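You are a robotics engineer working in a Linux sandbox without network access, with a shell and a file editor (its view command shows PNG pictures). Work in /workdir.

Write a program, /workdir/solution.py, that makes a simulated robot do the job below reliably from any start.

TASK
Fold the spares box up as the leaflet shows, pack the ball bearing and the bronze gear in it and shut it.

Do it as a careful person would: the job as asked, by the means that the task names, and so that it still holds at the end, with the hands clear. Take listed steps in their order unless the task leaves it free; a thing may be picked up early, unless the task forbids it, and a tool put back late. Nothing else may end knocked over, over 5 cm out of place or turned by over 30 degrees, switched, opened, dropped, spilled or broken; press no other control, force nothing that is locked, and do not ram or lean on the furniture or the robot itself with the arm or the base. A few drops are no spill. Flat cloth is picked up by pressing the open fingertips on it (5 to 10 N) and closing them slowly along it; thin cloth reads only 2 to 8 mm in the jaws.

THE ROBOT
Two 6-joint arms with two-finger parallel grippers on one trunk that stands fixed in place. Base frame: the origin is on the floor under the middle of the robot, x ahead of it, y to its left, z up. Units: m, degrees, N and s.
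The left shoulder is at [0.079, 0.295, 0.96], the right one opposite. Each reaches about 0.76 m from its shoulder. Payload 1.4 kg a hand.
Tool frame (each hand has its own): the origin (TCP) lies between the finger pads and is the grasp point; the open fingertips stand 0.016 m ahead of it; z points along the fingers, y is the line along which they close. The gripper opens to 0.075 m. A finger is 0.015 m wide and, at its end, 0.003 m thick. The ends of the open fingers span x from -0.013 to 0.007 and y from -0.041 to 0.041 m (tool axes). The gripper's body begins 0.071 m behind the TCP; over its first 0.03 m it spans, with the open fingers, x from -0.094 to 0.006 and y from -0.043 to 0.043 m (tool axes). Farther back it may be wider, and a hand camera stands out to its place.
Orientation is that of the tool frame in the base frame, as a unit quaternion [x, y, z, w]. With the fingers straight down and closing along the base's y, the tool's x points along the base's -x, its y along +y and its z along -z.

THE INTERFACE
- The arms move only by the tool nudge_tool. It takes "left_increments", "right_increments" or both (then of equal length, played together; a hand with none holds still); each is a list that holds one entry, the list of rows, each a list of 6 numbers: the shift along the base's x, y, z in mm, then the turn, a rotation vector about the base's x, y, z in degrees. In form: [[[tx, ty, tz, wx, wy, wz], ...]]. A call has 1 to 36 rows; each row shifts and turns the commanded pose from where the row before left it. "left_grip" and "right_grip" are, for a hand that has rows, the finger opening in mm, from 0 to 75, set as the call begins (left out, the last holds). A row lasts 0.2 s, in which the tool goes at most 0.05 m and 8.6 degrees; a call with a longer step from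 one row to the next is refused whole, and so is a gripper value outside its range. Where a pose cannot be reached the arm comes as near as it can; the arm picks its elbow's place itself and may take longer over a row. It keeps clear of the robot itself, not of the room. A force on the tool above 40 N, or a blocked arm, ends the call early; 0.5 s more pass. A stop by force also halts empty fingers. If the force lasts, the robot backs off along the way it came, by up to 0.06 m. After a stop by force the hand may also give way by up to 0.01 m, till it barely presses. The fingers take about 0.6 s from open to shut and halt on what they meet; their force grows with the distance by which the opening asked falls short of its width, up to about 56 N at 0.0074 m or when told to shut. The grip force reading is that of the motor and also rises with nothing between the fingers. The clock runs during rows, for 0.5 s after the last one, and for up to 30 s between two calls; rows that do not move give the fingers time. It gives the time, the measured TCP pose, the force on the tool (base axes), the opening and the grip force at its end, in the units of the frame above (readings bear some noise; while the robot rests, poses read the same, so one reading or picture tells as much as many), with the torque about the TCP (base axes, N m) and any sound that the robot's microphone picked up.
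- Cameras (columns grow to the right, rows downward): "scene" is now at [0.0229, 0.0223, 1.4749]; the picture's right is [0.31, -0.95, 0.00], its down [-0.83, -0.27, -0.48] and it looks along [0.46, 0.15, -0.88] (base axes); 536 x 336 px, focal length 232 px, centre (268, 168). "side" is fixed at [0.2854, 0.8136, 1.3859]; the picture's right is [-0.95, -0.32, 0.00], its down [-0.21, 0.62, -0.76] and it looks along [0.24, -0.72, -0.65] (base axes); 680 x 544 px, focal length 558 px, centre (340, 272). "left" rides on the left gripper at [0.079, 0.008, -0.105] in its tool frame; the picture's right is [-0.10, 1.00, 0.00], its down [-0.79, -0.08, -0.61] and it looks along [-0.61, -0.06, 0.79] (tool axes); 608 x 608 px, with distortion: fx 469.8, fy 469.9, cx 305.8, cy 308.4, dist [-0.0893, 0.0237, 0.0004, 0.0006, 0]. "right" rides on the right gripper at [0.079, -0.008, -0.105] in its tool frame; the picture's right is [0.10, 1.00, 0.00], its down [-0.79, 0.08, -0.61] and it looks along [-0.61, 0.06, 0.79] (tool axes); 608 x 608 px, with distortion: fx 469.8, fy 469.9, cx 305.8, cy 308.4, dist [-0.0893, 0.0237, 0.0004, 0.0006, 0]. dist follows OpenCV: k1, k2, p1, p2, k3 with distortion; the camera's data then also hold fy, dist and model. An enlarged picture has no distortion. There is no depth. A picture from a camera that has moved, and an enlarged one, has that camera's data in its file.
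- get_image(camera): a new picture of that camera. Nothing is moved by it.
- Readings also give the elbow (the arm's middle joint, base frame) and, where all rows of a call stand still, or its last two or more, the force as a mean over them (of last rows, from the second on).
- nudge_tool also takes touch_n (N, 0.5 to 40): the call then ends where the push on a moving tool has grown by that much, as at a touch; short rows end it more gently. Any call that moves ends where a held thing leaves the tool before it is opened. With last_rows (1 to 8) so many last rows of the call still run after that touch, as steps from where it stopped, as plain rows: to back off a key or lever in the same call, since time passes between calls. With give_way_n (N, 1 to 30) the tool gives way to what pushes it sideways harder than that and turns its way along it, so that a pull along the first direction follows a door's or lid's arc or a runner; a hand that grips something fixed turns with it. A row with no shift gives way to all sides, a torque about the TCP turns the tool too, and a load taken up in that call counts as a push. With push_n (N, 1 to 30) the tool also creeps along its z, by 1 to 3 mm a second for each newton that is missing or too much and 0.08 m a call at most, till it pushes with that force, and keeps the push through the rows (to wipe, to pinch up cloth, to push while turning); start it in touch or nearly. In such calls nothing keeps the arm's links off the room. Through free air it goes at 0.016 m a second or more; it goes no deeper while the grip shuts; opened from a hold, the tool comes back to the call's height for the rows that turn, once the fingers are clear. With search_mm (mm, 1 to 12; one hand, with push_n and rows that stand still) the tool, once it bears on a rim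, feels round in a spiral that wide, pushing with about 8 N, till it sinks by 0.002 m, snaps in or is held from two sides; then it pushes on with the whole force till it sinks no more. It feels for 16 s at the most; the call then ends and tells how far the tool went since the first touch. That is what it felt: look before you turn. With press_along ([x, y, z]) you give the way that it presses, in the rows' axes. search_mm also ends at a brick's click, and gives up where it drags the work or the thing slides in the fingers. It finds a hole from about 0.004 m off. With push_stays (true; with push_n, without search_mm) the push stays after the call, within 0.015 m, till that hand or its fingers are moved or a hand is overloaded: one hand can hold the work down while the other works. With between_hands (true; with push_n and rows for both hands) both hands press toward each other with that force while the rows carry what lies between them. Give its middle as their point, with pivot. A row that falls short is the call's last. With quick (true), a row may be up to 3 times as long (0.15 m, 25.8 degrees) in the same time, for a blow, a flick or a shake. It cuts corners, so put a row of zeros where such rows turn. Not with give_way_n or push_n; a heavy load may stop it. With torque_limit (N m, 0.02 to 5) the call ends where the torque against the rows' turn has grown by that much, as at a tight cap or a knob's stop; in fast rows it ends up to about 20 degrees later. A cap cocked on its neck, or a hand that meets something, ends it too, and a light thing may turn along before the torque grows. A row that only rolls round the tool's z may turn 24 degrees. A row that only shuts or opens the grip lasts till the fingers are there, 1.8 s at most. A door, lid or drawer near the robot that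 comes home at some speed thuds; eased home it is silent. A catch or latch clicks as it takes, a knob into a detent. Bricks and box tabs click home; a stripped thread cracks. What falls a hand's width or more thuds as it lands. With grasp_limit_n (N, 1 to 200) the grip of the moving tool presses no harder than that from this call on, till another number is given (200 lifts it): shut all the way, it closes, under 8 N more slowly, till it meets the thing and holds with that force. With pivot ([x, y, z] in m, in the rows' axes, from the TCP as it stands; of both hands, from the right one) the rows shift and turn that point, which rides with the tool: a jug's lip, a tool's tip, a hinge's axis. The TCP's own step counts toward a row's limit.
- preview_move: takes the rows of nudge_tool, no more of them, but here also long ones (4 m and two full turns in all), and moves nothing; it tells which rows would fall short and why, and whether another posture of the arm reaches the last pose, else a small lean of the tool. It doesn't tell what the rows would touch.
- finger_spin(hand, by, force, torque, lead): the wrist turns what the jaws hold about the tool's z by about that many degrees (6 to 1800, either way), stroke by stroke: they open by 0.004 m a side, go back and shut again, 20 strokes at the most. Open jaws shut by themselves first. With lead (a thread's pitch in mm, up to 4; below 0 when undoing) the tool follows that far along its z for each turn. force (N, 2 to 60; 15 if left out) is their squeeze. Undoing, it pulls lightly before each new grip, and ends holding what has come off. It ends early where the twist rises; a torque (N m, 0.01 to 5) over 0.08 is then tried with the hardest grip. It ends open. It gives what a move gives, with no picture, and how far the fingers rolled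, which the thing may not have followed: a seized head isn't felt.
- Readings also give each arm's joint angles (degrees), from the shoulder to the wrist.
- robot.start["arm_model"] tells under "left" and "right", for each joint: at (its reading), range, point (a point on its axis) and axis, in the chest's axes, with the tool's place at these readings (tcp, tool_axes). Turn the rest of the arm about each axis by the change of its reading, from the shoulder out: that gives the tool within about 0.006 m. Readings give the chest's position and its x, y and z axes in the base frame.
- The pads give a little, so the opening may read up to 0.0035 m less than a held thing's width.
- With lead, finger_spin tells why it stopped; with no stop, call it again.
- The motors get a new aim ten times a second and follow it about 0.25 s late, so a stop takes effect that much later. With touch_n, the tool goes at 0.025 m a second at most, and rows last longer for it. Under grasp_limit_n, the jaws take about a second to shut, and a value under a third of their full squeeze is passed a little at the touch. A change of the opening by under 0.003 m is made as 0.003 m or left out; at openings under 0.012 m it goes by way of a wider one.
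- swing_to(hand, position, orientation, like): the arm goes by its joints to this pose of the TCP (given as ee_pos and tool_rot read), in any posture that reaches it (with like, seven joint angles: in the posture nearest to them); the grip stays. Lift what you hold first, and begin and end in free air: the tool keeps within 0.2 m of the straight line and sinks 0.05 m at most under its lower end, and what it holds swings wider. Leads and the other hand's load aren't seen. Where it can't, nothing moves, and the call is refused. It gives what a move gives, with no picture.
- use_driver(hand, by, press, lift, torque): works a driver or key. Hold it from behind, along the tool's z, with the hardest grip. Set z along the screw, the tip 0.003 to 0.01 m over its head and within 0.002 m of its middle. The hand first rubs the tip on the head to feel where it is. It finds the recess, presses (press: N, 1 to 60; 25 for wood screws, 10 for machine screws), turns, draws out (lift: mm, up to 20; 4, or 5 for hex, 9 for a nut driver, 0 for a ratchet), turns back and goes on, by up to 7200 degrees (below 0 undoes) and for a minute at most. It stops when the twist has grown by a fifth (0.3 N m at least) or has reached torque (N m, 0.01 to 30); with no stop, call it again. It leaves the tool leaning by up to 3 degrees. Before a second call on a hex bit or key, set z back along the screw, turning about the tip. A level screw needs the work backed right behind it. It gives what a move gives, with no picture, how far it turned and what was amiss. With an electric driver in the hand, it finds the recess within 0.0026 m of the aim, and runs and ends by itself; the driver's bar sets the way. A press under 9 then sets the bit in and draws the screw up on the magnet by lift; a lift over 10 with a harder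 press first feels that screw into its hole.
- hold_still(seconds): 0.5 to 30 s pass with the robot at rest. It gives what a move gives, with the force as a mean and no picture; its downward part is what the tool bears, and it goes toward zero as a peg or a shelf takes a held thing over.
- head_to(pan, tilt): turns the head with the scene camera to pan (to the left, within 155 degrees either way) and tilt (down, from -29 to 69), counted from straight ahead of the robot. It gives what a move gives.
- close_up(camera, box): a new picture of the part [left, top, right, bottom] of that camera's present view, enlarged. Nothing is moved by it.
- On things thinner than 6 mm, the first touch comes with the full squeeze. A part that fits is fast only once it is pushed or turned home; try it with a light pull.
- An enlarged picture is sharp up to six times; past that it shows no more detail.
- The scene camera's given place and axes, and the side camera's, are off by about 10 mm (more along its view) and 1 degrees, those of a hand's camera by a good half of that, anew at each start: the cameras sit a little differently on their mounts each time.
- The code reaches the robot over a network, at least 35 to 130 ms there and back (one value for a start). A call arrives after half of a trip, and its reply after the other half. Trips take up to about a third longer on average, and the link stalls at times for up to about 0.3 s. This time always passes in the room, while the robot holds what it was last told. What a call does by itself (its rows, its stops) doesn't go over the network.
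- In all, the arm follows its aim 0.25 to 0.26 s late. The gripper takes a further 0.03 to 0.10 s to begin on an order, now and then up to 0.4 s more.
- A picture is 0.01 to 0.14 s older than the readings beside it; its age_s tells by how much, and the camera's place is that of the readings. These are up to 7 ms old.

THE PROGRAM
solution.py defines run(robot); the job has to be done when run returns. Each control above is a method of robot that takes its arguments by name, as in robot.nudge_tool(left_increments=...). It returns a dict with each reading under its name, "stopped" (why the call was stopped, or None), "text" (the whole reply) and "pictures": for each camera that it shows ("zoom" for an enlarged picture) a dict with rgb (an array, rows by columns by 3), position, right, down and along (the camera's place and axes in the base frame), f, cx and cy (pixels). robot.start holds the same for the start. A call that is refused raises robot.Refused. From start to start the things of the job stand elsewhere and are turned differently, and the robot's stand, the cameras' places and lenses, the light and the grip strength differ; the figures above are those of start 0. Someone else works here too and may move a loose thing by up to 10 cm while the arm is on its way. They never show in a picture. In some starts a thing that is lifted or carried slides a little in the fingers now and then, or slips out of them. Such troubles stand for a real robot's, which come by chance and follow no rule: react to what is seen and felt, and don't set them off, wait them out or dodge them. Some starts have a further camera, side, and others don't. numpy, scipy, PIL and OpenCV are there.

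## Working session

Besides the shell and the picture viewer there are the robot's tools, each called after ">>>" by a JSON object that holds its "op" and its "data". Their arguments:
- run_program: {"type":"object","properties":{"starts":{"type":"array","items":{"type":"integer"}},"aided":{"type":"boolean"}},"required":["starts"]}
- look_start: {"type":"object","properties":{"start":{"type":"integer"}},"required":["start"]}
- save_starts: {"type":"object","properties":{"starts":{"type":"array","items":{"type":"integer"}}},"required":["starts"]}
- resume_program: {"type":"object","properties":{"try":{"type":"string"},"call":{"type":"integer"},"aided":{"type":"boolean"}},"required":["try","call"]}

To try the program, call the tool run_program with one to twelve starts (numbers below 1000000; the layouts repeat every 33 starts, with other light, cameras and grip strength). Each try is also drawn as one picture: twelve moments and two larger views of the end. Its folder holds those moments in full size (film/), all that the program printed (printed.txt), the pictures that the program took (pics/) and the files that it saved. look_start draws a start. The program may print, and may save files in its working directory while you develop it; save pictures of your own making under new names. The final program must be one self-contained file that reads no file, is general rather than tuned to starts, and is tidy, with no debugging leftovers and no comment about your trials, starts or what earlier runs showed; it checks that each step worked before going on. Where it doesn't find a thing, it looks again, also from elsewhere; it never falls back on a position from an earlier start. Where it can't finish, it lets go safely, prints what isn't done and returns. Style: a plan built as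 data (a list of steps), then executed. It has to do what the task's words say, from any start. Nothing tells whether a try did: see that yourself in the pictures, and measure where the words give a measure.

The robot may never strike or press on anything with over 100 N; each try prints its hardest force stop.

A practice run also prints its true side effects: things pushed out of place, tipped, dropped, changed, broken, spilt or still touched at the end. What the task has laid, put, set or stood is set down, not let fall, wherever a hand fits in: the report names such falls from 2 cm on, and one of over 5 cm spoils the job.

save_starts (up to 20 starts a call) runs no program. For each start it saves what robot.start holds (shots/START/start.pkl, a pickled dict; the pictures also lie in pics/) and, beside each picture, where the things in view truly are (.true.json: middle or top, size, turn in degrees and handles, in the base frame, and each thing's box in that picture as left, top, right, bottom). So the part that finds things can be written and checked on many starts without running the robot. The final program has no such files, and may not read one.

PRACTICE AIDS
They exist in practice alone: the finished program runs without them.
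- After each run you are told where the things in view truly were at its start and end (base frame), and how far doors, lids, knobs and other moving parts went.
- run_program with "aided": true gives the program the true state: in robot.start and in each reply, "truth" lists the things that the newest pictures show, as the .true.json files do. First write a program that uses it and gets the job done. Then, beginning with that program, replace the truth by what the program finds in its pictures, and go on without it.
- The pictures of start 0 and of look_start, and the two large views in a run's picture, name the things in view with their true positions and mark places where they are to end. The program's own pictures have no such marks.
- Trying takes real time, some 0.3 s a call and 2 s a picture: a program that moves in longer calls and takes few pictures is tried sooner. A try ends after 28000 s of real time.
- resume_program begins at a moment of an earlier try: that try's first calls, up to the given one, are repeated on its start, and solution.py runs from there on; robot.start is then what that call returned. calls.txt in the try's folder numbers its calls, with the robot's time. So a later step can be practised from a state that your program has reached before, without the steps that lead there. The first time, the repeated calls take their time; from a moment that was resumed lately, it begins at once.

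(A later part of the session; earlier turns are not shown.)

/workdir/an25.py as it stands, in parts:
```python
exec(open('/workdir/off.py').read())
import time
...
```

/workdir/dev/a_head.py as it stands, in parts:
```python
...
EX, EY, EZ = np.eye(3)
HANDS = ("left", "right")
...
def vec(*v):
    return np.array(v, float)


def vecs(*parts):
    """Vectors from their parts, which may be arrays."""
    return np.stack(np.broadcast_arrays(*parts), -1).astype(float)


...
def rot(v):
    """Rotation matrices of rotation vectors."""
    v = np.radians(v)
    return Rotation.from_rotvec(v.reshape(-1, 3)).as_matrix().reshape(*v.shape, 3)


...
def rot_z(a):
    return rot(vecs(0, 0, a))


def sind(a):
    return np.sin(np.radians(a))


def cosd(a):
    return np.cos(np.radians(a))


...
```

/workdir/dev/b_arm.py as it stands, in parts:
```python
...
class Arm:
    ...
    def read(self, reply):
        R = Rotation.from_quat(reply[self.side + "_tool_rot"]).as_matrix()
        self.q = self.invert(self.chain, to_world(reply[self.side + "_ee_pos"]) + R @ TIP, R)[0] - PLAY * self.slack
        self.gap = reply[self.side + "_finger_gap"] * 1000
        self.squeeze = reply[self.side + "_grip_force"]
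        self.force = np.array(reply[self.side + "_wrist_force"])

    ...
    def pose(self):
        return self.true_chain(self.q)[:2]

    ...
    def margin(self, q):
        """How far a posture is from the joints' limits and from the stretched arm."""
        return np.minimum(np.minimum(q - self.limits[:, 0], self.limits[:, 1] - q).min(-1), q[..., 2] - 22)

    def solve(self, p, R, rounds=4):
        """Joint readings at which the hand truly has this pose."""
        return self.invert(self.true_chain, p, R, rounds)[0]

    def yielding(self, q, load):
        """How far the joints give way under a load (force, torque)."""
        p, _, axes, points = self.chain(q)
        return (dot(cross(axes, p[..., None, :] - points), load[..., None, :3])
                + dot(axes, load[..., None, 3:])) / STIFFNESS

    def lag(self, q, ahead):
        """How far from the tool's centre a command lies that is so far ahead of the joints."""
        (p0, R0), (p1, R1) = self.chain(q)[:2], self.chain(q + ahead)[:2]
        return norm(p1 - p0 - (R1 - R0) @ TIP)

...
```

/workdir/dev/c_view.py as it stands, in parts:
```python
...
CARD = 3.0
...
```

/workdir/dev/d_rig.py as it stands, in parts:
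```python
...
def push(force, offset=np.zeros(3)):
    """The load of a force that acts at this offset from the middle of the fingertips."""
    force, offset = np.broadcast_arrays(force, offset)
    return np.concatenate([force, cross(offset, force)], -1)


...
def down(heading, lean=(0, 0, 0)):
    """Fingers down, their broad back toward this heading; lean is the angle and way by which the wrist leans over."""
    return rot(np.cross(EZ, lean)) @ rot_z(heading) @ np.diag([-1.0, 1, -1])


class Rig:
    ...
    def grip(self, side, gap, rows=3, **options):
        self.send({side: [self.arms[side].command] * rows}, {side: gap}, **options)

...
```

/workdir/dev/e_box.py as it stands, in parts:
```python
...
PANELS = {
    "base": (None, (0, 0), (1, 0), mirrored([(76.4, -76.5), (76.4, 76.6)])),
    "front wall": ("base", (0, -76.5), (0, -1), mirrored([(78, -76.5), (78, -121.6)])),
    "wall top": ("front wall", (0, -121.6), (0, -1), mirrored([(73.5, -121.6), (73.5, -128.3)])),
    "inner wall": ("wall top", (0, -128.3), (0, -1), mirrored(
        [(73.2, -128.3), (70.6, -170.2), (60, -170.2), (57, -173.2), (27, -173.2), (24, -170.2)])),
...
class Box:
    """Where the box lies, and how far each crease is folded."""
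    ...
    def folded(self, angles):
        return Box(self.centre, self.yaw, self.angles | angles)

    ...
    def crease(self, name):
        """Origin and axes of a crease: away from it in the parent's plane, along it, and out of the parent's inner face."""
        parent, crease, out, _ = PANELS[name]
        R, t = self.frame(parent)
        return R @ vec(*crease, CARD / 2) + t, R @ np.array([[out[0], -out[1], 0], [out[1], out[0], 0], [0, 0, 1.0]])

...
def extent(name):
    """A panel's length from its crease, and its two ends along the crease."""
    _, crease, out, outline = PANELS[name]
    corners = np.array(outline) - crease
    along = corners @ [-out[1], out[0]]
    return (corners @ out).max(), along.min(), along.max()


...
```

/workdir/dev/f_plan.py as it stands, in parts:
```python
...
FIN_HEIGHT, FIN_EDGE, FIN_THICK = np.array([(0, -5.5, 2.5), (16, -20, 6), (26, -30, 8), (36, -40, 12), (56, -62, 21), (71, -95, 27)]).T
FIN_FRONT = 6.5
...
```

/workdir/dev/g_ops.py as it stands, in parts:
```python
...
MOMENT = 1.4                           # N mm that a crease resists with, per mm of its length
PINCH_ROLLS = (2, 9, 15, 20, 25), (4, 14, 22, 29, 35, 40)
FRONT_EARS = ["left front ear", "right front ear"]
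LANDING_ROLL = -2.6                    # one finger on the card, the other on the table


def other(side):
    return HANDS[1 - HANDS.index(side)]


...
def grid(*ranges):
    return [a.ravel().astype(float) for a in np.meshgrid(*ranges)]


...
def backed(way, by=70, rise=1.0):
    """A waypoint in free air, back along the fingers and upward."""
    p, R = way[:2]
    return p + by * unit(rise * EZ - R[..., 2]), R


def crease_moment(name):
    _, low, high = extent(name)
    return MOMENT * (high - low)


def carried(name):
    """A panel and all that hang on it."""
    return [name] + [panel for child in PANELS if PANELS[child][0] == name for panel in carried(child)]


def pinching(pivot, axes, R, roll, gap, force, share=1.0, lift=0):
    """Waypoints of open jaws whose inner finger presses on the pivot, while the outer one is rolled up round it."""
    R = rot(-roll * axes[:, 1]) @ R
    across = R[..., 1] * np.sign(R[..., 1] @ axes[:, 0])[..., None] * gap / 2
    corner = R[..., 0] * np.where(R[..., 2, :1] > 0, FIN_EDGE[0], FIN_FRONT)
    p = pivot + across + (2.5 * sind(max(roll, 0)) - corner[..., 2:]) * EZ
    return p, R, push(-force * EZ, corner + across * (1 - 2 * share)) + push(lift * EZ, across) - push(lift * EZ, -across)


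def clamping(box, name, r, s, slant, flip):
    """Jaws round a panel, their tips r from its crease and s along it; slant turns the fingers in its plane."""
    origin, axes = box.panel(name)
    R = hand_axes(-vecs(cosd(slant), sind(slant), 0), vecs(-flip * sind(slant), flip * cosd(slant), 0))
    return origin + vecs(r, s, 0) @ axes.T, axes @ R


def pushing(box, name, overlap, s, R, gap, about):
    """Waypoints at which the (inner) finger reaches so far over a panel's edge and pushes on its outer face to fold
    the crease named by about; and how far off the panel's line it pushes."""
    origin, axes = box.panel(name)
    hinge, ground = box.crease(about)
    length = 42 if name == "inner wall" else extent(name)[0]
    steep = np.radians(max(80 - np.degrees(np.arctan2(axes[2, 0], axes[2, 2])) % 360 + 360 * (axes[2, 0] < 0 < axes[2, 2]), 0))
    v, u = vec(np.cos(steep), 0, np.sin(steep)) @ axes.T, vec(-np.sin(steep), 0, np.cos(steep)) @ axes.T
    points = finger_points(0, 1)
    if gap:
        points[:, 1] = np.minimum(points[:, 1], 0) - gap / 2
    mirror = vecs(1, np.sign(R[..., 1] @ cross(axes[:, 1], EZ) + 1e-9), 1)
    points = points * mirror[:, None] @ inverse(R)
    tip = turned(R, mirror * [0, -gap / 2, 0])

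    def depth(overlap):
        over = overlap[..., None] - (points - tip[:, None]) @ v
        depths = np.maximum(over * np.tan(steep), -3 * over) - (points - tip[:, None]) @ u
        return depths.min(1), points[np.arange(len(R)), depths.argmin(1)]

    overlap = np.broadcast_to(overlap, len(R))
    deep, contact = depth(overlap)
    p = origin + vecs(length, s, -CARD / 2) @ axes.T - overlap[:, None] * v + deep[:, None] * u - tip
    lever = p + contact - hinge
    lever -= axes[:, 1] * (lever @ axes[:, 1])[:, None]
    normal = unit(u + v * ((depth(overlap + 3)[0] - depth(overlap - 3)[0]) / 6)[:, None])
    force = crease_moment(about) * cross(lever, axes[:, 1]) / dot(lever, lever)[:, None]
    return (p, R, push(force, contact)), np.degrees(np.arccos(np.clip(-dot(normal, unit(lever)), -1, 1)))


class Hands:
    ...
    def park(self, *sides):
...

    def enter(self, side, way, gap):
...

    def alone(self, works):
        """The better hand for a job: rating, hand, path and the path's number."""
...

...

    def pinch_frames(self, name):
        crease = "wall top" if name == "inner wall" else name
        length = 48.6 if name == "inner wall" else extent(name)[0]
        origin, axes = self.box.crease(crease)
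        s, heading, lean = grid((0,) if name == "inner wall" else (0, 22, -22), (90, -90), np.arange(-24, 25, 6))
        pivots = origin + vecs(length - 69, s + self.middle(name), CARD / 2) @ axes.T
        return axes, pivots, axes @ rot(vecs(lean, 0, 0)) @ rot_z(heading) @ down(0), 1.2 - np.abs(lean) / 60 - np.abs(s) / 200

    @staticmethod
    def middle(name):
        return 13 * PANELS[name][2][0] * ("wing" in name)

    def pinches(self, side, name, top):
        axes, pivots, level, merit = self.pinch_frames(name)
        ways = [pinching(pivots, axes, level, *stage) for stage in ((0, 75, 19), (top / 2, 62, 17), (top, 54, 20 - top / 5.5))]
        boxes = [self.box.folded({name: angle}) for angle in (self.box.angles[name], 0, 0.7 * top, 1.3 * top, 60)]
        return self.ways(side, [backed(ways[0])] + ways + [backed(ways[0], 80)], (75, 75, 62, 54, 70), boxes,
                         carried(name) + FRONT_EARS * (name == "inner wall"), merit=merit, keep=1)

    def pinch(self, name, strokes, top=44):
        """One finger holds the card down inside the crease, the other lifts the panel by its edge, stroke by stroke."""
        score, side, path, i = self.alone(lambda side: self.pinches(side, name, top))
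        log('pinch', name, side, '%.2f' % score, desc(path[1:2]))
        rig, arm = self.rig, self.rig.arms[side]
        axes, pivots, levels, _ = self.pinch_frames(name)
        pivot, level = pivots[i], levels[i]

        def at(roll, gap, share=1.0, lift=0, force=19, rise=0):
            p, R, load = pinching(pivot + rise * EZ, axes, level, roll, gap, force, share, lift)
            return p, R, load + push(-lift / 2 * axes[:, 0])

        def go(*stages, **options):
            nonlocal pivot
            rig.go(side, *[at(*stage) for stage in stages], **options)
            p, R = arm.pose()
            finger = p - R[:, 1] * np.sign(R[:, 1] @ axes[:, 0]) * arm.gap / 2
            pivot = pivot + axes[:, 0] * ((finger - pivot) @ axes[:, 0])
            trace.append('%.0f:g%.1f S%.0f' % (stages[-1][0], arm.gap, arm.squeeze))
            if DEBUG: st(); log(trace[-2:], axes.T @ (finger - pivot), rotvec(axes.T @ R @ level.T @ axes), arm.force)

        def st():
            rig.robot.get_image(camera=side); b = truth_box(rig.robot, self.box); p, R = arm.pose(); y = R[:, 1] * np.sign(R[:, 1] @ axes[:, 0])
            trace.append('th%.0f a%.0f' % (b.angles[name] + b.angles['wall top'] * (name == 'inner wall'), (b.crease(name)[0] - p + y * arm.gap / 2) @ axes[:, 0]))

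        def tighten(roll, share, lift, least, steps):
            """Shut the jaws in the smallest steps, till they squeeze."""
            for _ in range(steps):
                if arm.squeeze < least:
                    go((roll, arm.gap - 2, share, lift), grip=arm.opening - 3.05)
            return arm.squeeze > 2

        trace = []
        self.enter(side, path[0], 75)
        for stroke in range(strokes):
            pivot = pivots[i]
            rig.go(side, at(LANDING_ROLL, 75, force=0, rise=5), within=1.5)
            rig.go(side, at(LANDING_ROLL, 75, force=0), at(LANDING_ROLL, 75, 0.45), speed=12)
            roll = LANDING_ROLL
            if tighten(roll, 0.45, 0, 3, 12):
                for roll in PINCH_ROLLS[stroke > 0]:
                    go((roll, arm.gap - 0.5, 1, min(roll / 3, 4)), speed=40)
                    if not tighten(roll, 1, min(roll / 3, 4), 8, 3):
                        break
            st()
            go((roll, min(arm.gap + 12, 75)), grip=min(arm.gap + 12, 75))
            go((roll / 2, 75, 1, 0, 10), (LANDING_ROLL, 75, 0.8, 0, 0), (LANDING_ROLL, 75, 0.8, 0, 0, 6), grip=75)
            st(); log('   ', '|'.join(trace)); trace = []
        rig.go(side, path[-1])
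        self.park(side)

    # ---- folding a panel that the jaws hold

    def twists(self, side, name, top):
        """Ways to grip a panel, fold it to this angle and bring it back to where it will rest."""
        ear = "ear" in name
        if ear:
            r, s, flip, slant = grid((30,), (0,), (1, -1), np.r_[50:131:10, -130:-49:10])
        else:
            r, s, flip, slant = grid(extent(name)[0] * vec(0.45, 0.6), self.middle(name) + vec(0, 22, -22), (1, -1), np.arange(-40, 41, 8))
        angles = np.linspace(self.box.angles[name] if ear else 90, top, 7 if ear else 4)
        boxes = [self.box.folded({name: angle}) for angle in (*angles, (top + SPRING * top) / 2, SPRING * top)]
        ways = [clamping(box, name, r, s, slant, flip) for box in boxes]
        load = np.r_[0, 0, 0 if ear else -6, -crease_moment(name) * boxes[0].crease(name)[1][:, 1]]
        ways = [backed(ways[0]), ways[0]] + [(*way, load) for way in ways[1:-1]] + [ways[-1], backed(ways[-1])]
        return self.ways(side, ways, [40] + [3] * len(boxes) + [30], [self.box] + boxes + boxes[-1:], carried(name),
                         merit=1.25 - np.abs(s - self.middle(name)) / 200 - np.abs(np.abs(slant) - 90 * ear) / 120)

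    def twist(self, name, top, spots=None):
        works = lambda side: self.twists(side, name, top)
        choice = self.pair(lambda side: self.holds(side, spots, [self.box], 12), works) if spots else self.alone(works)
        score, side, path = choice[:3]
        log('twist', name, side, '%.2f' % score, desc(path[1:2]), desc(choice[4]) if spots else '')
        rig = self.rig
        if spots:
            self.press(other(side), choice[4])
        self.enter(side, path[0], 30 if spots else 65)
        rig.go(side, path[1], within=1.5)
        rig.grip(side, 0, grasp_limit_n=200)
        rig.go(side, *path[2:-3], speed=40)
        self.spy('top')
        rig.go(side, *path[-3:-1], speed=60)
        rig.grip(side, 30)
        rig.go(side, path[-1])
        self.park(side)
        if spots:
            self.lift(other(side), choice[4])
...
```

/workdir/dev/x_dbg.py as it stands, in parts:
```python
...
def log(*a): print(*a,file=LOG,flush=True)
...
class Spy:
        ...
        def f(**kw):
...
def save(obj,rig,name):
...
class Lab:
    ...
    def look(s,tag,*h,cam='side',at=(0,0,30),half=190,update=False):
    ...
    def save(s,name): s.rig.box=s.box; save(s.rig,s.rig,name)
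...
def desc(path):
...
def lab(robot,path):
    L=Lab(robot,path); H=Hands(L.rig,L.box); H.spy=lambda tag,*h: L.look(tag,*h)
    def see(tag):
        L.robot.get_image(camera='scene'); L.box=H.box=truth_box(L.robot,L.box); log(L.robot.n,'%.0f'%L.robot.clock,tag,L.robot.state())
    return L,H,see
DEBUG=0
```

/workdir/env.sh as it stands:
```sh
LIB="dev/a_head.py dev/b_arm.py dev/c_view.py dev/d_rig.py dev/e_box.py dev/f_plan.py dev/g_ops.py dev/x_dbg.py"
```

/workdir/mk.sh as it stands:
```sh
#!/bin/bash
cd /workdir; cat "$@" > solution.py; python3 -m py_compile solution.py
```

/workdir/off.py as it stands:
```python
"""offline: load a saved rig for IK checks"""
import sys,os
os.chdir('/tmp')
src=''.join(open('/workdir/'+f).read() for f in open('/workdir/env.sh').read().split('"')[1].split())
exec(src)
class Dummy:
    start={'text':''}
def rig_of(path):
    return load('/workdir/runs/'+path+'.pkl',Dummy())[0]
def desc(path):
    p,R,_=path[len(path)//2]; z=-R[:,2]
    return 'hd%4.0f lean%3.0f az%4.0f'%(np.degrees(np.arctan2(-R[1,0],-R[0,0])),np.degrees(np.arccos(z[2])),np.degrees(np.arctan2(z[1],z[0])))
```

```bash
cd /workdir
python3 - <<'E'
s=open('dev/g_ops.py').read()
a=s.index("def pinching("); b=s.index("def clamping(")
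s=s[:a]+'''def lowest_corner(R):
    """The lower corner of a fingertip, from its middle."""
    return R[..., 0] * np.where(R[..., 2, :1] > 0, FIN_EDGE[0], FIN_FRONT)


def spanning(box, name, s, level, angle, force=0, rise=0, shift=0):
    """Waypoints of jaws that span a panel from its crease to its edge, one finger on the card and one beside it,
    and turn with it."""
    origin, axes = box.crease(name)
    turn = rot(-angle * axes[:, 1])
    R = turn @ rot(np.degrees(2.7 / span(name)) * axes[:, 1]) @ level
    middle = vecs(span(name) / 2, s, 0.1) @ axes.T - lowest_corner(level)[..., 2:] * EZ
    p = origin + middle @ turn.T + rise * EZ + shift * axes[:, 0]
    if not angle:
        return p, R, push(-force * EZ, lowest_corner(R))
    bending = np.r_[0, 0, 0, -min(angle / 13, 1) * crease_moment(name) * axes[:, 1]]
    return p, R, push(-force * EZ - axes[:, 0], (vecs(0, s, 0) @ axes.T - middle @ turn.T + lowest_corner(R)) * [1, 1, 0] - (p * EZ)) + bending


def pinching(box, name, s, level, inset, roll, gap, force=0, rise=0):
    """Waypoints of open jaws whose inner finger stands so far inside a crease, while the outer one is rolled up."""
    origin, axes = box.crease(name)
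    R = rot(-roll * axes[:, 1]) @ level
    across = R[..., 1] * np.sign(R[..., 1] @ axes[:, 0])[..., None] * gap / 2
    corner = lowest_corner(R)
    p = origin + vecs(-inset, s, CARD / 2 + 2.5 * sind(roll) + rise) @ axes.T + across - corner[..., 2:] * EZ
    return p, R, push(-force * EZ, corner - across) + np.r_[0, 0, 0, -min(roll / 20, 1) * crease_moment(name) * axes[:, 1]] * (force > 0)


def span(name):
    return 42 if name == "inner wall" else extent(name)[0]


'''+s[b:]
s=s.replace('''    length = 42 if name == "inner wall" else extent(name)[0]
    steep''','''    length = span(name)
    steep''')
a=s.index("    def pinch_frames("); b=s.index("    # ---- folding a panel that the jaws hold")
s=s[:a]+'''    @staticmethod
    def middle(name):
        return 13 * PANELS[name][2][0] * ("wing" in name)

    def pinch_holds(self, name):
        """Places along a crease, and level hands that close across it."""
        s, heading, lean = grid((0,) if name == "inner wall" else (0, 22, -22), (90, -90), np.arange(-18, 19, 6))
        level = self.box.crease(name)[1] @ rot(vecs(lean, 0, 0)) @ rot_z(heading) @ down(0)
        return s + self.middle(name), level, 1.2 - np.abs(lean) / 50 - np.abs(s) / 200

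    def pinches(self, side, name, top):
        s, level, merit = self.pinch_holds(name)
        ways = [spanning(self.box, name, s, level, angle, force) for angle, force in ((0, 15), (top / 2, 13), (top, 10))]
        boxes = [self.box.folded({name: angle}) for angle in (0, 0, top / 2, top, top / 2)]
        return self.ways(side, [backed(ways[0])] + ways + [backed(ways[0], 80)], span(name) + vec(10, 0, 0, 0, 20), boxes,
                         carried(name) + FRONT_EARS * (name == "inner wall"), merit=merit, keep=1)

    def tighten(self, side, least, steps):
        """Shut the jaws in their smallest steps till they squeeze."""
        arm = self.rig.arms[side]
        for _ in range(steps):
            if arm.squeeze < least:
                self.rig.grip(side, arm.opening - 3.05, rows=2)
        return arm.squeeze > 2

    def lift_edge(self, side, name, s, level, top):
        """Pinch a flat panel between a finger pressed on it and one at its edge, and turn it up. Tells if it held."""
        rig, arm, gap = self.rig, self.rig.arms[side], span(name)

        def at(angle, force=0, **more):
            return spanning(self.box, name, s, level, angle, force, **more)

        rig.go(side, at(0, rise=4, shift=1), within=1.5, grip=gap + 10, grasp_limit_n=200)
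        try:
            rig.go(side, at(0, shift=1), at(0, 9, shift=1), speed=12)
            for opening in (gap + 5, gap + 0.5):
                rig.go(side, at(0, 9, shift=-2), grip=opening)
            shift = (arm.pose()[0] - at(0)[0]) @ self.box.crease(name)[1][:, 0]
            rig.go(side, at(0, 20, shift=shift), speed=12); t = ['%.1f g%.1f S%.0f' % (shift, arm.gap, arm.squeeze)]
            held = self.tighten(side, 4, 3); t.append('g%.1f S%.0f' % (arm.gap, arm.squeeze))
            for angle, force, least in ((2, 20, 11), (13, 17, 0), (top, 11, 0)):
                if held:
                    rig.go(side, at(angle, force, shift=shift), speed=30); t.append('%d: g%.1f S%.0f' % (angle, arm.gap, arm.squeeze))
                    held = self.tighten(side, least, 1); t[-1] += '>%.0f' % arm.squeeze
            log('   edge', ' | '.join(t)); self.spy('edge', side)
        except Failed as e:
            held = False; log('   edge', e)
        p, R = arm.pose()
        rig.go(side, (p + 3 * EZ, R), rest=1, grip=gap + 6)
        rig.go(side, (p + 14 * EZ, R), at(0, rise=32), grip=gap + 10)
        return held

    def raise_wall(self, side, name, s, level):
        """Press one finger inside the crease of a panel that stands off the table, and draw it up with the other."""
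        rig, arm, length = self.rig, self.rig.arms[side], span(name)

        def at(*stage, **more):
            return pinching(self.box, name, s, level, *stage, **more)

        inset, gap = 20, 20 + length * cosd(self.box.angles[name])
        rig.go(side, at(inset, 0, gap + 9, rise=28), at(inset, 0, gap + 9, rise=4), within=1.5, grip=gap + 9)
        rig.go(side, at(inset, 0, gap + 9), at(inset, 0, gap + 9, 13), speed=12)
        rig.go(side, at(inset, 0, gap + 4, 13), grip=gap + 4)
        self.tighten(side, 3, 4); gap = arm.opening; t = ['g%.1f S%.0f' % (arm.gap, arm.squeeze)]
        for roll, less, inset, force in ((9, 3.1, 19, 13), (18, 7, 18, 13), (26, 12, 17, 13), (28, 18, 16, 12), (28, 25, 14, 11),
                                         (26, 33, 11, 10), (24, 42, 7, 8)):
            rig.go(side, at(inset, roll, gap - less, force), speed=50)
            rig.grip(side, gap - less, rows=1); t.append('%d: g%.1f S%.0f' % (roll, arm.gap, arm.squeeze))
            if DEBUG: self.spy('r%d' % roll, side)
        rig.go(side, at(2, 22, 3, 4, rise=4), grip=0, rest=2); t.append('g%.1f' % arm.gap)
        log('   raise', ' | '.join(t)); self.spy('raised', side)
        rig.go(side, at(2, -15, 3, rise=6))
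        rig.grip(side, 30)

    def pinch(self, name, top=42, whole=True):
        score, side, path, i = self.alone(lambda side: self.pinches(side, name, top))
        log('pinch', name, side, '%.2f' % score, desc(path[1:2]))
        s, level = [part[i] for part in self.pinch_holds(name)[:2]]
        self.enter(side, path[0], span(name) + 10)
        for _ in range(4):
            held = self.lift_edge(side, name, s, level, top)
            self.see('lifted')
            if held:
                break
        if whole:
            self.raise_wall(side, name, s, level)
        self.rig.go(side, path[-1])
        self.park(side)

'''+s[b:]
s=s.replace('''PINCH_ROLLS = (2, 9, 15, 20, 25), (4, 14, 22, 29, 35, 40)
''','').replace('''LANDING_ROLL = -2.6                    # one finger on the card, the other on the table
''','')
open('dev/g_ops.py','w').write(s)
s=open('dev/x_dbg.py').read()
s=s.replace("    return L,H,see","    H.see=see\n    return L,H,see")
open('dev/x_dbg.py','w').write(s)
E
cat > dev/h8.py <<'E'
DEBUG=1
def run(robot):
    L,H,see=lab(robot,'017_start6/drag')
    H.park(); see('start')
    try:
        H.pinch('right side'); see('pinched'); L.save('rs')
        H.pinch('left side'); see('pinched'); L.save('ls'); L.look('p')
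    except Exception as e:
        import traceback; log('FAILED',traceback.format_exc()[-600:]); L.look('f')
E
. ./env.sh; ./mk.sh $LIB dev/h8.py
```

```text
(no output)
```

>>> {"op": "resume_program", "data": {"try": "017_start6", "call": 62, "aided": true}}

```text
start 6: the program ran to its end; ended at 361 s after 194 calls; force stops 0; side effects: none; picture: runs/050_start6/film.png
truly, at the start (base frame, m): spares box middle [0.448, 0.044, 0.741], turned -16.0 degrees; ball bearing middle [0.58, -0.178, 0.749], turned -97.0 degrees; spares box inside top [0.449, 0.046, 0.743], turned -16.0 degrees; bronze gear middle [0.361, -0.182, 0.748], turned 30.0 degrees; spares box left side middle [0.353, 0.072, 0.741], turned to 0.0 degrees (shut 90.0, open 0.0); spares box left back ear middle [0.382, 0.167, 0.741], turned to 0.0 degrees (shut 90.0, open 0.0); spares box inner wall middle [0.406, -0.101, 0.741], turned to 0.0 degrees (shut 90.0, open 0.0); spares box left front ear middle [0.325, -0.026, 0.741], turned to -0.0 degrees (shut 90.0, open 0.0); spares box wall top middle [0.413, -0.076, 0.741], turned to -0.0 degrees (shut 90.0, open 0.0); spares box front wall middle [0.42, -0.051, 0.741], turned to -0.0 degrees (shut 90.0, open 0.0); spares box back wall middle [0.477, 0.139, 0.741], turned to -0.0 degrees (shut 90.0, open 0.0); spares box left lid wing middle [0.419, 0.257, 0.741], turned to 0.0 degrees (shut 90.0, open 0.0); spares box right front ear middle [0.515, -0.082, 0.741], turned to -0.0 degrees (shut 90.0, open 0.0); spares box lid middle [0.503, 0.229, 0.741], turned to 0.0 degrees (shut 90.0, open 0.0); spares box right side middle [0.544, 0.016, 0.741], turned to 0.0 degrees (shut 90.0, open 0.0); spares box right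 back ear middle [0.571, 0.111, 0.741], turned to 0.0 degrees (shut 90.0, open 0.0)
truly, at the end (base frame, m): spares box middle [0.434, 0.103, 0.741], turned -16.0 degrees; ball bearing middle [0.58, -0.178, 0.749], turned -97.0 degrees; spares box inside top [0.435, 0.105, 0.743], turned -16.0 degrees; bronze gear middle [0.361, -0.182, 0.748], turned 30.0 degrees; spares box left back ear middle [0.376, 0.222, 0.76], turned to 0.3 degrees (shut 90.0, open 0.0); spares box left lid wing middle [0.402, 0.316, 0.742], turned to 0.0 degrees (shut 90.0, open 0.0); spares box left side middle [0.349, 0.127, 0.761], turned to 57.0 degrees (shut 90.0, open 0.0); spares box lid middle [0.487, 0.289, 0.742], turned to -0.0 degrees (shut 90.0, open 0.0); spares box back wall middle [0.461, 0.198, 0.742], turned to 0.0 degrees (shut 90.0, open 0.0); spares box lid flap middle [0.511, 0.375, 0.741], turned to 0.0 degrees (shut 90.0, open 0.0); priming bung middle [0.33, 0.605, 0.756], turned -90.0 degrees; spares box left front ear middle [0.321, 0.029, 0.76], turned to 0.2 degrees (shut 90.0, open 0.0); spares box right lid wing middle [0.573, 0.267, 0.742], turned to 0.1 degrees (shut 90.0, open 0.0); spares box inner wall middle [0.393, -0.042, 0.742], turned to 0.0 degrees (shut 90.0, open 0.0); spares box right back ear middle [0.556, 0.171, 0.742], turned to 0.6 degrees (shut 90.0, open 0.0); black thumb nut middle [0.395, 0.635, 0.747], turned -90.0 degrees
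truly, parts that move: spares box left side turns from 90 (shut) to 0 (open) degrees: 0 at the start, 0 to 108.6 on the way, 57 at the end; spares box left back ear turns from 90 (shut) to 0 (open) degrees: 0 at the start, 0 to 0.3 on the way, 0.3 at the end; spares box inner wall turns from 90 (shut) to 0 (open) degrees: 0 at the start, 0 to 0.1 on the way, 0 at the end; spares box left front ear turns from 90 (shut) to 0 (open) degrees: -0 at the start, -0 to 0.2 on the way, 0.2 at the end; spares box wall top turns from 90 (shut) to 0 (open) degrees: -0 at the start, -0 to 0.1 on the way, 0 at the end; spares box front wall turns from 90 (shut) to 0 (open) degrees: -0 at the start, -0 to 0.6 on the way, 0.4 at the end; spares box back wall turns from 90 (shut) to 0 (open) degrees: -0 at the start, -0 to 0.2 on the way, 0 at the end; spares box left lid wing turns from 90 (shut) to 0 (open) degrees: 0 at the start, 0 to 0 on the way, 0 at the end
```

```bash
cd /workdir; ./L 60
```

```text
/workdir/runs/050_start6
64 107 start box [409, 123, 1] -19.0
pinch right side left 0.52 hd  72 lean 18 az  60
   edge 1.0 g45.6 S0 | g43.3 S4 | 2: g42.9 S2>9 | 13: g40.7 S8>8 | 42: g38.4 S0>0
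 76 127.5 h00 edge L p[ 91.2 -20.6  17.5] e[-1.7  1.4 -0.4] F[ 2.1 -0.9  8.4] g38.4 box [410, 123, 1] -19.0
79 132 lifted box [408, 125, 1] -19.0
   edge 0.5 g45.2 S0 | g39.9 S6 | 2: g39.9 S6>11 | 13: g35.7 S0>0
 94 151.0 h01 edge L p[ 99.1 -20.    6.2] e[ 0.7  2.  -2.1] F[ 2.2 -1.8 14.3] g35.7 box [409, 124, 1] -19.0 RBE 1
97 156 lifted box [408, 125, 1] -19.0 RBE 1
   edge 0.7 g45.2 S0 | g42.9 S4 | 2: g42.9 S5>7 | 13: g38.8 S0>0
107 168.4 h02 edge L p[ 98.7 -19.3   6.4] e[ 0.1  2.7 -1.9] F[ 2.3 -0.9 13.8] g38.8 box [409, 124, 1] -19.0 RBE 1
110 173 lifted box [407, 125, 2] -20.0 RBE 1
   edge 1.0 g45.2 S0 | g42.9 S5 | 2: g42.9 S5>8 | 13: g40.7 S9>9 | 42: g38.4 S0>0
121 187.8 h03 edge L p[ 91.4 -19.9  17.7] e[-1.4  2.1 -0.2] F[ 1.6 -0.2  8.5] g38.4 box [409, 125, 1] -19.0 RBE 1
124 193 lifted box [406, 126, 1] -20.0 RBE 1
134 204.8 h04 r9 L p[ 85.7 -20.3   8.7] e[ 1.9  1.5 -0.5] F[ 0.9 -2.6 10.5] g52.8 box [409, 126, 1] -19.0 RBE 1
137 207.7 h05 r18 L p[ 82.9 -20.5  12.8] e[ 0.9  1.2 -0.3] F[ 1.4 -1.7 10.2] g49.4 box [409, 125, 1] -19.0 RBE 1
140 210.2 h06 r26 L p[ 79.6 -20.4  15.2] e[ 0.1  1.4 -0.2] F[ 2.  -1.6  8.5] g43.7 box [410, 125, 1] -19.0 RBE 1
143 212.4 h07 r28 L p[ 77.9 -20.4  15. ] e[0.4 1.4 0.2] F[ 2.3 -1.3  9.2] g38.4 box [410, 125, 1] -19.0 RBE 1
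146 214.8 h08 r28 L p[ 75.8 -20.2  13.4] e[-0.6  1.6  0.3] F[ 1.9 -1.6  6.2] g31.2 box [411, 125, 1] -19.0 RBE 1
149 217.0 h09 r26 L p[ 75.3 -20.2  10.9] e[-0.8  1.7  0.1] F[-3.2  1.7 10.6] g23.6 box [412, 125, 1] -19.0 RBE 1
152 219.3 h10 r24 L p[ 74.1 -20.5   9.1] e[-2.   1.5  0.5] F[-2.1  0.9 10.6] g14.4 box [413, 124, 1] -19.0 RBE 1
   raise g56.6 S3 | 9: g52.8 S0 | 18: g49.4 S0 | 26: g43.7 S0 | 28: g38.4 S0 | 28: g31.2 S0 | 26: g23.6 S0 | 24: g14.4 S0 | g0.0
154 221.4 h11 raised L p[ 72.  -20.5   6.9] e[-3.7  1.5 -3.2] F[-2.8  1.9  3.7] g0.0 box [417, 122, 1] -18.0 RBE 1
159 232 pinched box [425, 116, 1] -16.0 RBE 1
== saved rs at call 159
pinch left side left 0.22 hd  73 lean 18 az  84
   edge 1.1 g46.7 S7 | g46.7 S7 | 2: g46.7 S6>14 | 13: g44.5 S11>11 | 42: g42.2 S0>0
170 252.3 h12 edge L p[-92.4 -21.5  18.3] e[0.6 0.5 0.5] F[-1.7  1.4 12.1] g42.2 box [423, 116, 1] -17.0 LS 15 RBE 1
173 257 lifted box [424, 116, 1] -17.0 LS 15 RBE 1
   edge 0.3 g46.0 S6 | g46.0 S6 | 2: g46.0 S6>12 | 13: g43.3 S9>9 | 42: g41.8 S0>0
183 271.1 h13 edge L p[-91.4 -21.9  18.6] e[0.8 0.1 0.7] F[-2.8  1.4 12.2] g41.8 box [422, 116, 1] -17.0 LS 59 RBE 1
186 276 lifted box [422, 116, 1] -17.0 LS 26 RBE 1
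   ## STOPPED stopped in row 4 (left hand): the held thing left the tool; the commanded pose is now the measured one
   edge a move was stopped: stopped in row 4 (left hand): the held thing left the tool; the commanded pose is now the measured one
201 297 lifted box [421, 116, 1] -17.0 LS 30 RBE 1
   edge -1.8 g45.2 S1 | g43.3 S6 | 2: g42.6 S3>3 | 13: g39.5 S0>0
217 317.0 h14 edge L p[-95.4 -21.2   7.8] e[ 0.7  0.8 -0.5] F[-2.5  2.4 20.7] g39.5 box [418, 117, 1] -17.0 LS 48 RBE 1
220 321 lifted box [420, 116, 1] -17.0 LS 30 RBE 1
230 333.9 h15 r9 L p[-85.4 -21.3   9.4] e[ 0.   0.8 -0.1] F[-2.2  0.1 15.6] g57.4 box [420, 116, 1] -17.0 LS 44 RBE 1
233 336.7 h16 r18 L p[-83.4 -21.3  13.3] e[ 0.1  0.8 -0.2] F[-2.   0.3 14.8] g53.2 box [421, 116, 1] -17.0 LS 54 RBE 1
236 339.3 h17 r26 L p[-82.  -20.5  15.8] e[-1.1  1.6 -0.3] F[-1.4 -0.1 15.1] g48.6 box [423, 116, 1] -16.0 LS 58 RBE 1
239 341.9 h18 r28 L p[-83.  -19.3  15.3] e[-4.1  2.8 -0.2] F[-2.2  1.1 13.7] g41.8 box [430, 116, 1] -16.0 LS 51 RBE 1
242 344.3 h19 r28 L p[-84.9 -19.9  16.6] e[-7.1  2.2  2.7] F[-1.4  2.  14. ] g37.2 box [429, 115, 1] -16.0 LS 52 RBE 1 FW 1
245 346.5 h20 r26 L p[-83.2 -19.6  20.8] e[-5.7  2.5  9.3] F[ 0.2  0.7 11.8] g28.5 box [432, 115, 1] -16.0 LS 56 RBE 1
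248 348.9 h21 r24 L p[-80.3 -19.7  25.9] e[-2.8  2.3 16.7] F[ 0.2  1.8 11.6] g19.4 box [433, 115, 1] -16.0 LS 64 RBE 1
   raise g60.8 S7 | 9: g57.4 S6 | 18: g53.2 S5 | 26: g48.6 S3 | 28: g41.8 S2 | 28: g37.2 S13 | 26: g28.5 S8 | 24: g19.4 S12 | g2.7
250 350.9 h22 raised L p[-63.1 -22.1  32.4] e[12.7 -0.1 22.3] F[ 4.5  2.2 13.1] g2.7 box [424, 115, 1] -16.0 LS 109 RBE 1
255 361 pinched box [434, 103, 1] -16.0 LS 57 RBE 1
== saved ls at call 255
256 361.2 h23 p box [434, 103, 1] -16.0 LS 57 RBE 1
```

```bash
cd /workdir; ./M 4 0.55 12 13 14 15 16 17 18 19 20 21 22 23
```

```text
(no output)
```

View /tmp/m.png

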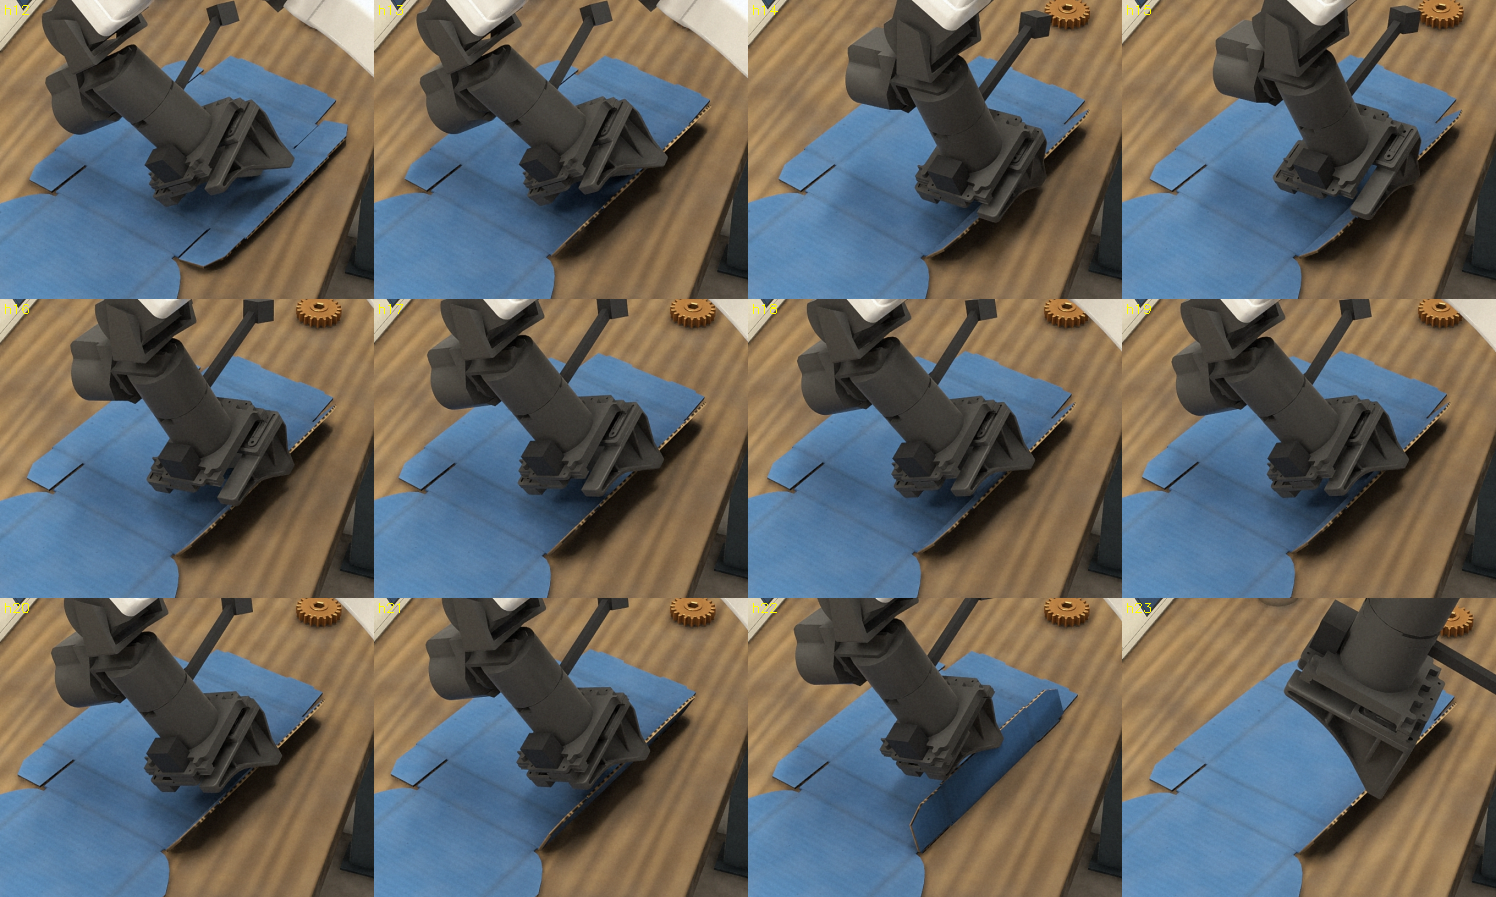

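```bash
cd /workdir; cat > an26.py <<'E'
exec(open('/workdir/off.py').read())
rig=rig_of('017_start6/drag')
def show(box,name):
    H=Hands(rig,box); s,level,merit=H.pinch_holds(name)
    for side in HANDS:
        arm=rig.arms[side]; out=[]
        for top in (0,25,35,45,55):
            p,R,l=spanning(box,name,s,level,top,12 if top else 20)
            q=arm.solve(p,R); f=q+arm.yielding(q,l); m=np.minimum(arm.margin(q),arm.margin(f))
            lean=np.round(np.degrees(np.arcsin(level[:,:,2]@box.crease(name)[1][:,1])))
            k=np.flatnonzero(np.abs(lean)<7); i=k[m[k].argmax()]
            j=np.minimum(f[i]-arm.limits[:,0],arm.limits[:,1]-f[i]).argmin()
            out.append('%d:m%3.0f(j%d) lag%3.0f'%(top,m[i],j,arm.lag(q[i],f[i]-q[i])))
        print('  ',name,side,' '.join(out))
for c,yaw in(((409,123),-19),((420,30),22),((400,0),0),((380,200),0),((380,200),30),((380,150),-40)):
    print(c,yaw)
    for name in('left side','right side'): show(Box(c,yaw),name)
print(rig.arms['left'].limits)
E
python3 an26.py
```

```text
(409, 123) -19
   left side left 0:m 50(j2) lag 44 25:m 31(j5) lag 28 35:m 17(j3) lag 38 45:m  3(j3) lag 50 55:m-13(j3) lag 60
   left side right 0:m 14(j3) lag 72 25:m -8(j3) lag 46 35:m -8(j3) lag 50 45:m -8(j3) lag 55 55:m-12(j3) lag 60
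   right side left 0:m 25(j3) lag 82 25:m 43(j5) lag 66 35:m 43(j5) lag 76 45:m 43(j5) lag 83 55:m 41(j5) lag 86
   right side right 0:m -8(j3) lag 68 25:m -8(j3) lag 49 35:m -8(j3) lag 56 45:m 16(j1) lag 74 55:m 27(j1) lag 78
(420, 30) 22
   left side left 0:m 55(j3) lag 53 25:m 36(j3) lag 31 35:m 25(j3) lag 37 45:m 12(j3) lag 46 55:m -6(j3) lag 56
   left side right 0:m 52(j5) lag 51 25:m 13(j5) lag 39 35:m -8(j3) lag 48 45:m-30(j3) lag 60 55:m-38(j3) lag 69
   right side left 0:m 21(j3) lag 75 25:m 56(j3) lag 58 35:m 62(j1) lag 64 45:m 53(j4) lag 66 55:m 43(j4) lag 67
   right side right 0:m -8(j3) lag 74 25:m 34(j3) lag 76 35:m 48(j5) lag 90 45:m 51(j5) lag 93 55:m 50(j1) lag 99
(400, 0) 0
   left side left 0:m 59(j3) lag 53 25:m 28(j3) lag 30 35:m 13(j3) lag 40 45:m  4(j5) lag 44 55:m -9(j3) lag 51
   left side right 0:m 54(j3) lag 43 25:m 22(j3) lag 34 35:m  6(j3) lag 45 45:m  1(j5) lag 46 55:m-18(j3) lag 53
   right side left 0:m  4(j5) lag 97 25:m 56(j3) lag 68 35:m 62(j1) lag 76 45:m 61(j1) lag 82 55:m 55(j5) lag 83
   right side right 0:m  2(j5) lag 93 25:m 53(j3) lag 62 35:m 63(j1) lag 72 45:m 62(j5) lag 80 55:m 60(j5) lag 84
(380, 200) 0
   left side left 0:m 43(j2) lag 32 25:m 40(j5) lag 23 35:m 27(j3) lag 37 45:m 16(j5) lag 46 55:m  4(j3) lag 58
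   left side right 0:m -8(j3) lag 77 25:m -8(j3) lag 44 35:m -8(j3) lag 49 45:m-14(j3) lag 55 55:m-22(j3) lag 60
   right side left 0:m 38(j5) lag 62 25:m 53(j5) lag 54 35:m 53(j5) lag 62 45:m 48(j2) lag 66 55:m 41(j2) lag 67
   right side right 0:m -8(j3) lag 69 25:m -8(j2) lag 53 35:m -8(j2) lag 63 45:m -8(j2) lag 72 55:m  2(j2) lag 96
(380, 200) 30
   left side left 0:m 56(j2) lag 34 25:m 49(j3) lag 19 35:m 39(j3) lag 30 45:m 27(j3) lag 43 55:m 14(j3) lag 54
   left side right 0:m 30(j3) lag 76 25:m-12(j3) lag 43 35:m-20(j3) lag 51 45:m-28(j3) lag 59 55:m-37(j3) lag 68
   right side left 0:m 46(j3) lag 52 25:m 66(j2) lag 44 35:m 60(j2) lag 51 45:m 52(j2) lag 52 55:m 45(j2) lag 57
   right side right 0:m -8(j3) lag 73 25:m -8(j2) lag 68 35:m -3(j5) lag115 45:m 13(j5) lag131 55:m 35(j1) lag127
(380, 150) -40
   left side left 0:m 44(j2) lag 29 25:m 37(j3) lag 24 35:m 23(j3) lag 38 45:m 12(j5) lag 45 55:m -1(j3) lag 55
   left side right 0:m -8(j3) lag 73 25:m -8(j2) lag 53 35:m -8(j2) lag 58 45:m -8(j2) lag 64 55:m -8(j2) lag 69
   right side left 0:m 34(j3) lag 64 25:m 54(j5) lag 57 35:m 54(j5) lag 66 45:m 51(j2) lag 74 55:m 43(j2) lag 78
   right side right 0:m -8(j3) lag 68 25:m -8(j3) lag 45 35:m -8(j3) lag 49 45:m -8(j3) lag 54 55:m -8(j3) lag 60
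[[-148.  173.]
 [ -88.  118.]
 [   2.  175.]
 [ -88.   88.]
 [   2.  178.]
 [-118.  118.]]
```

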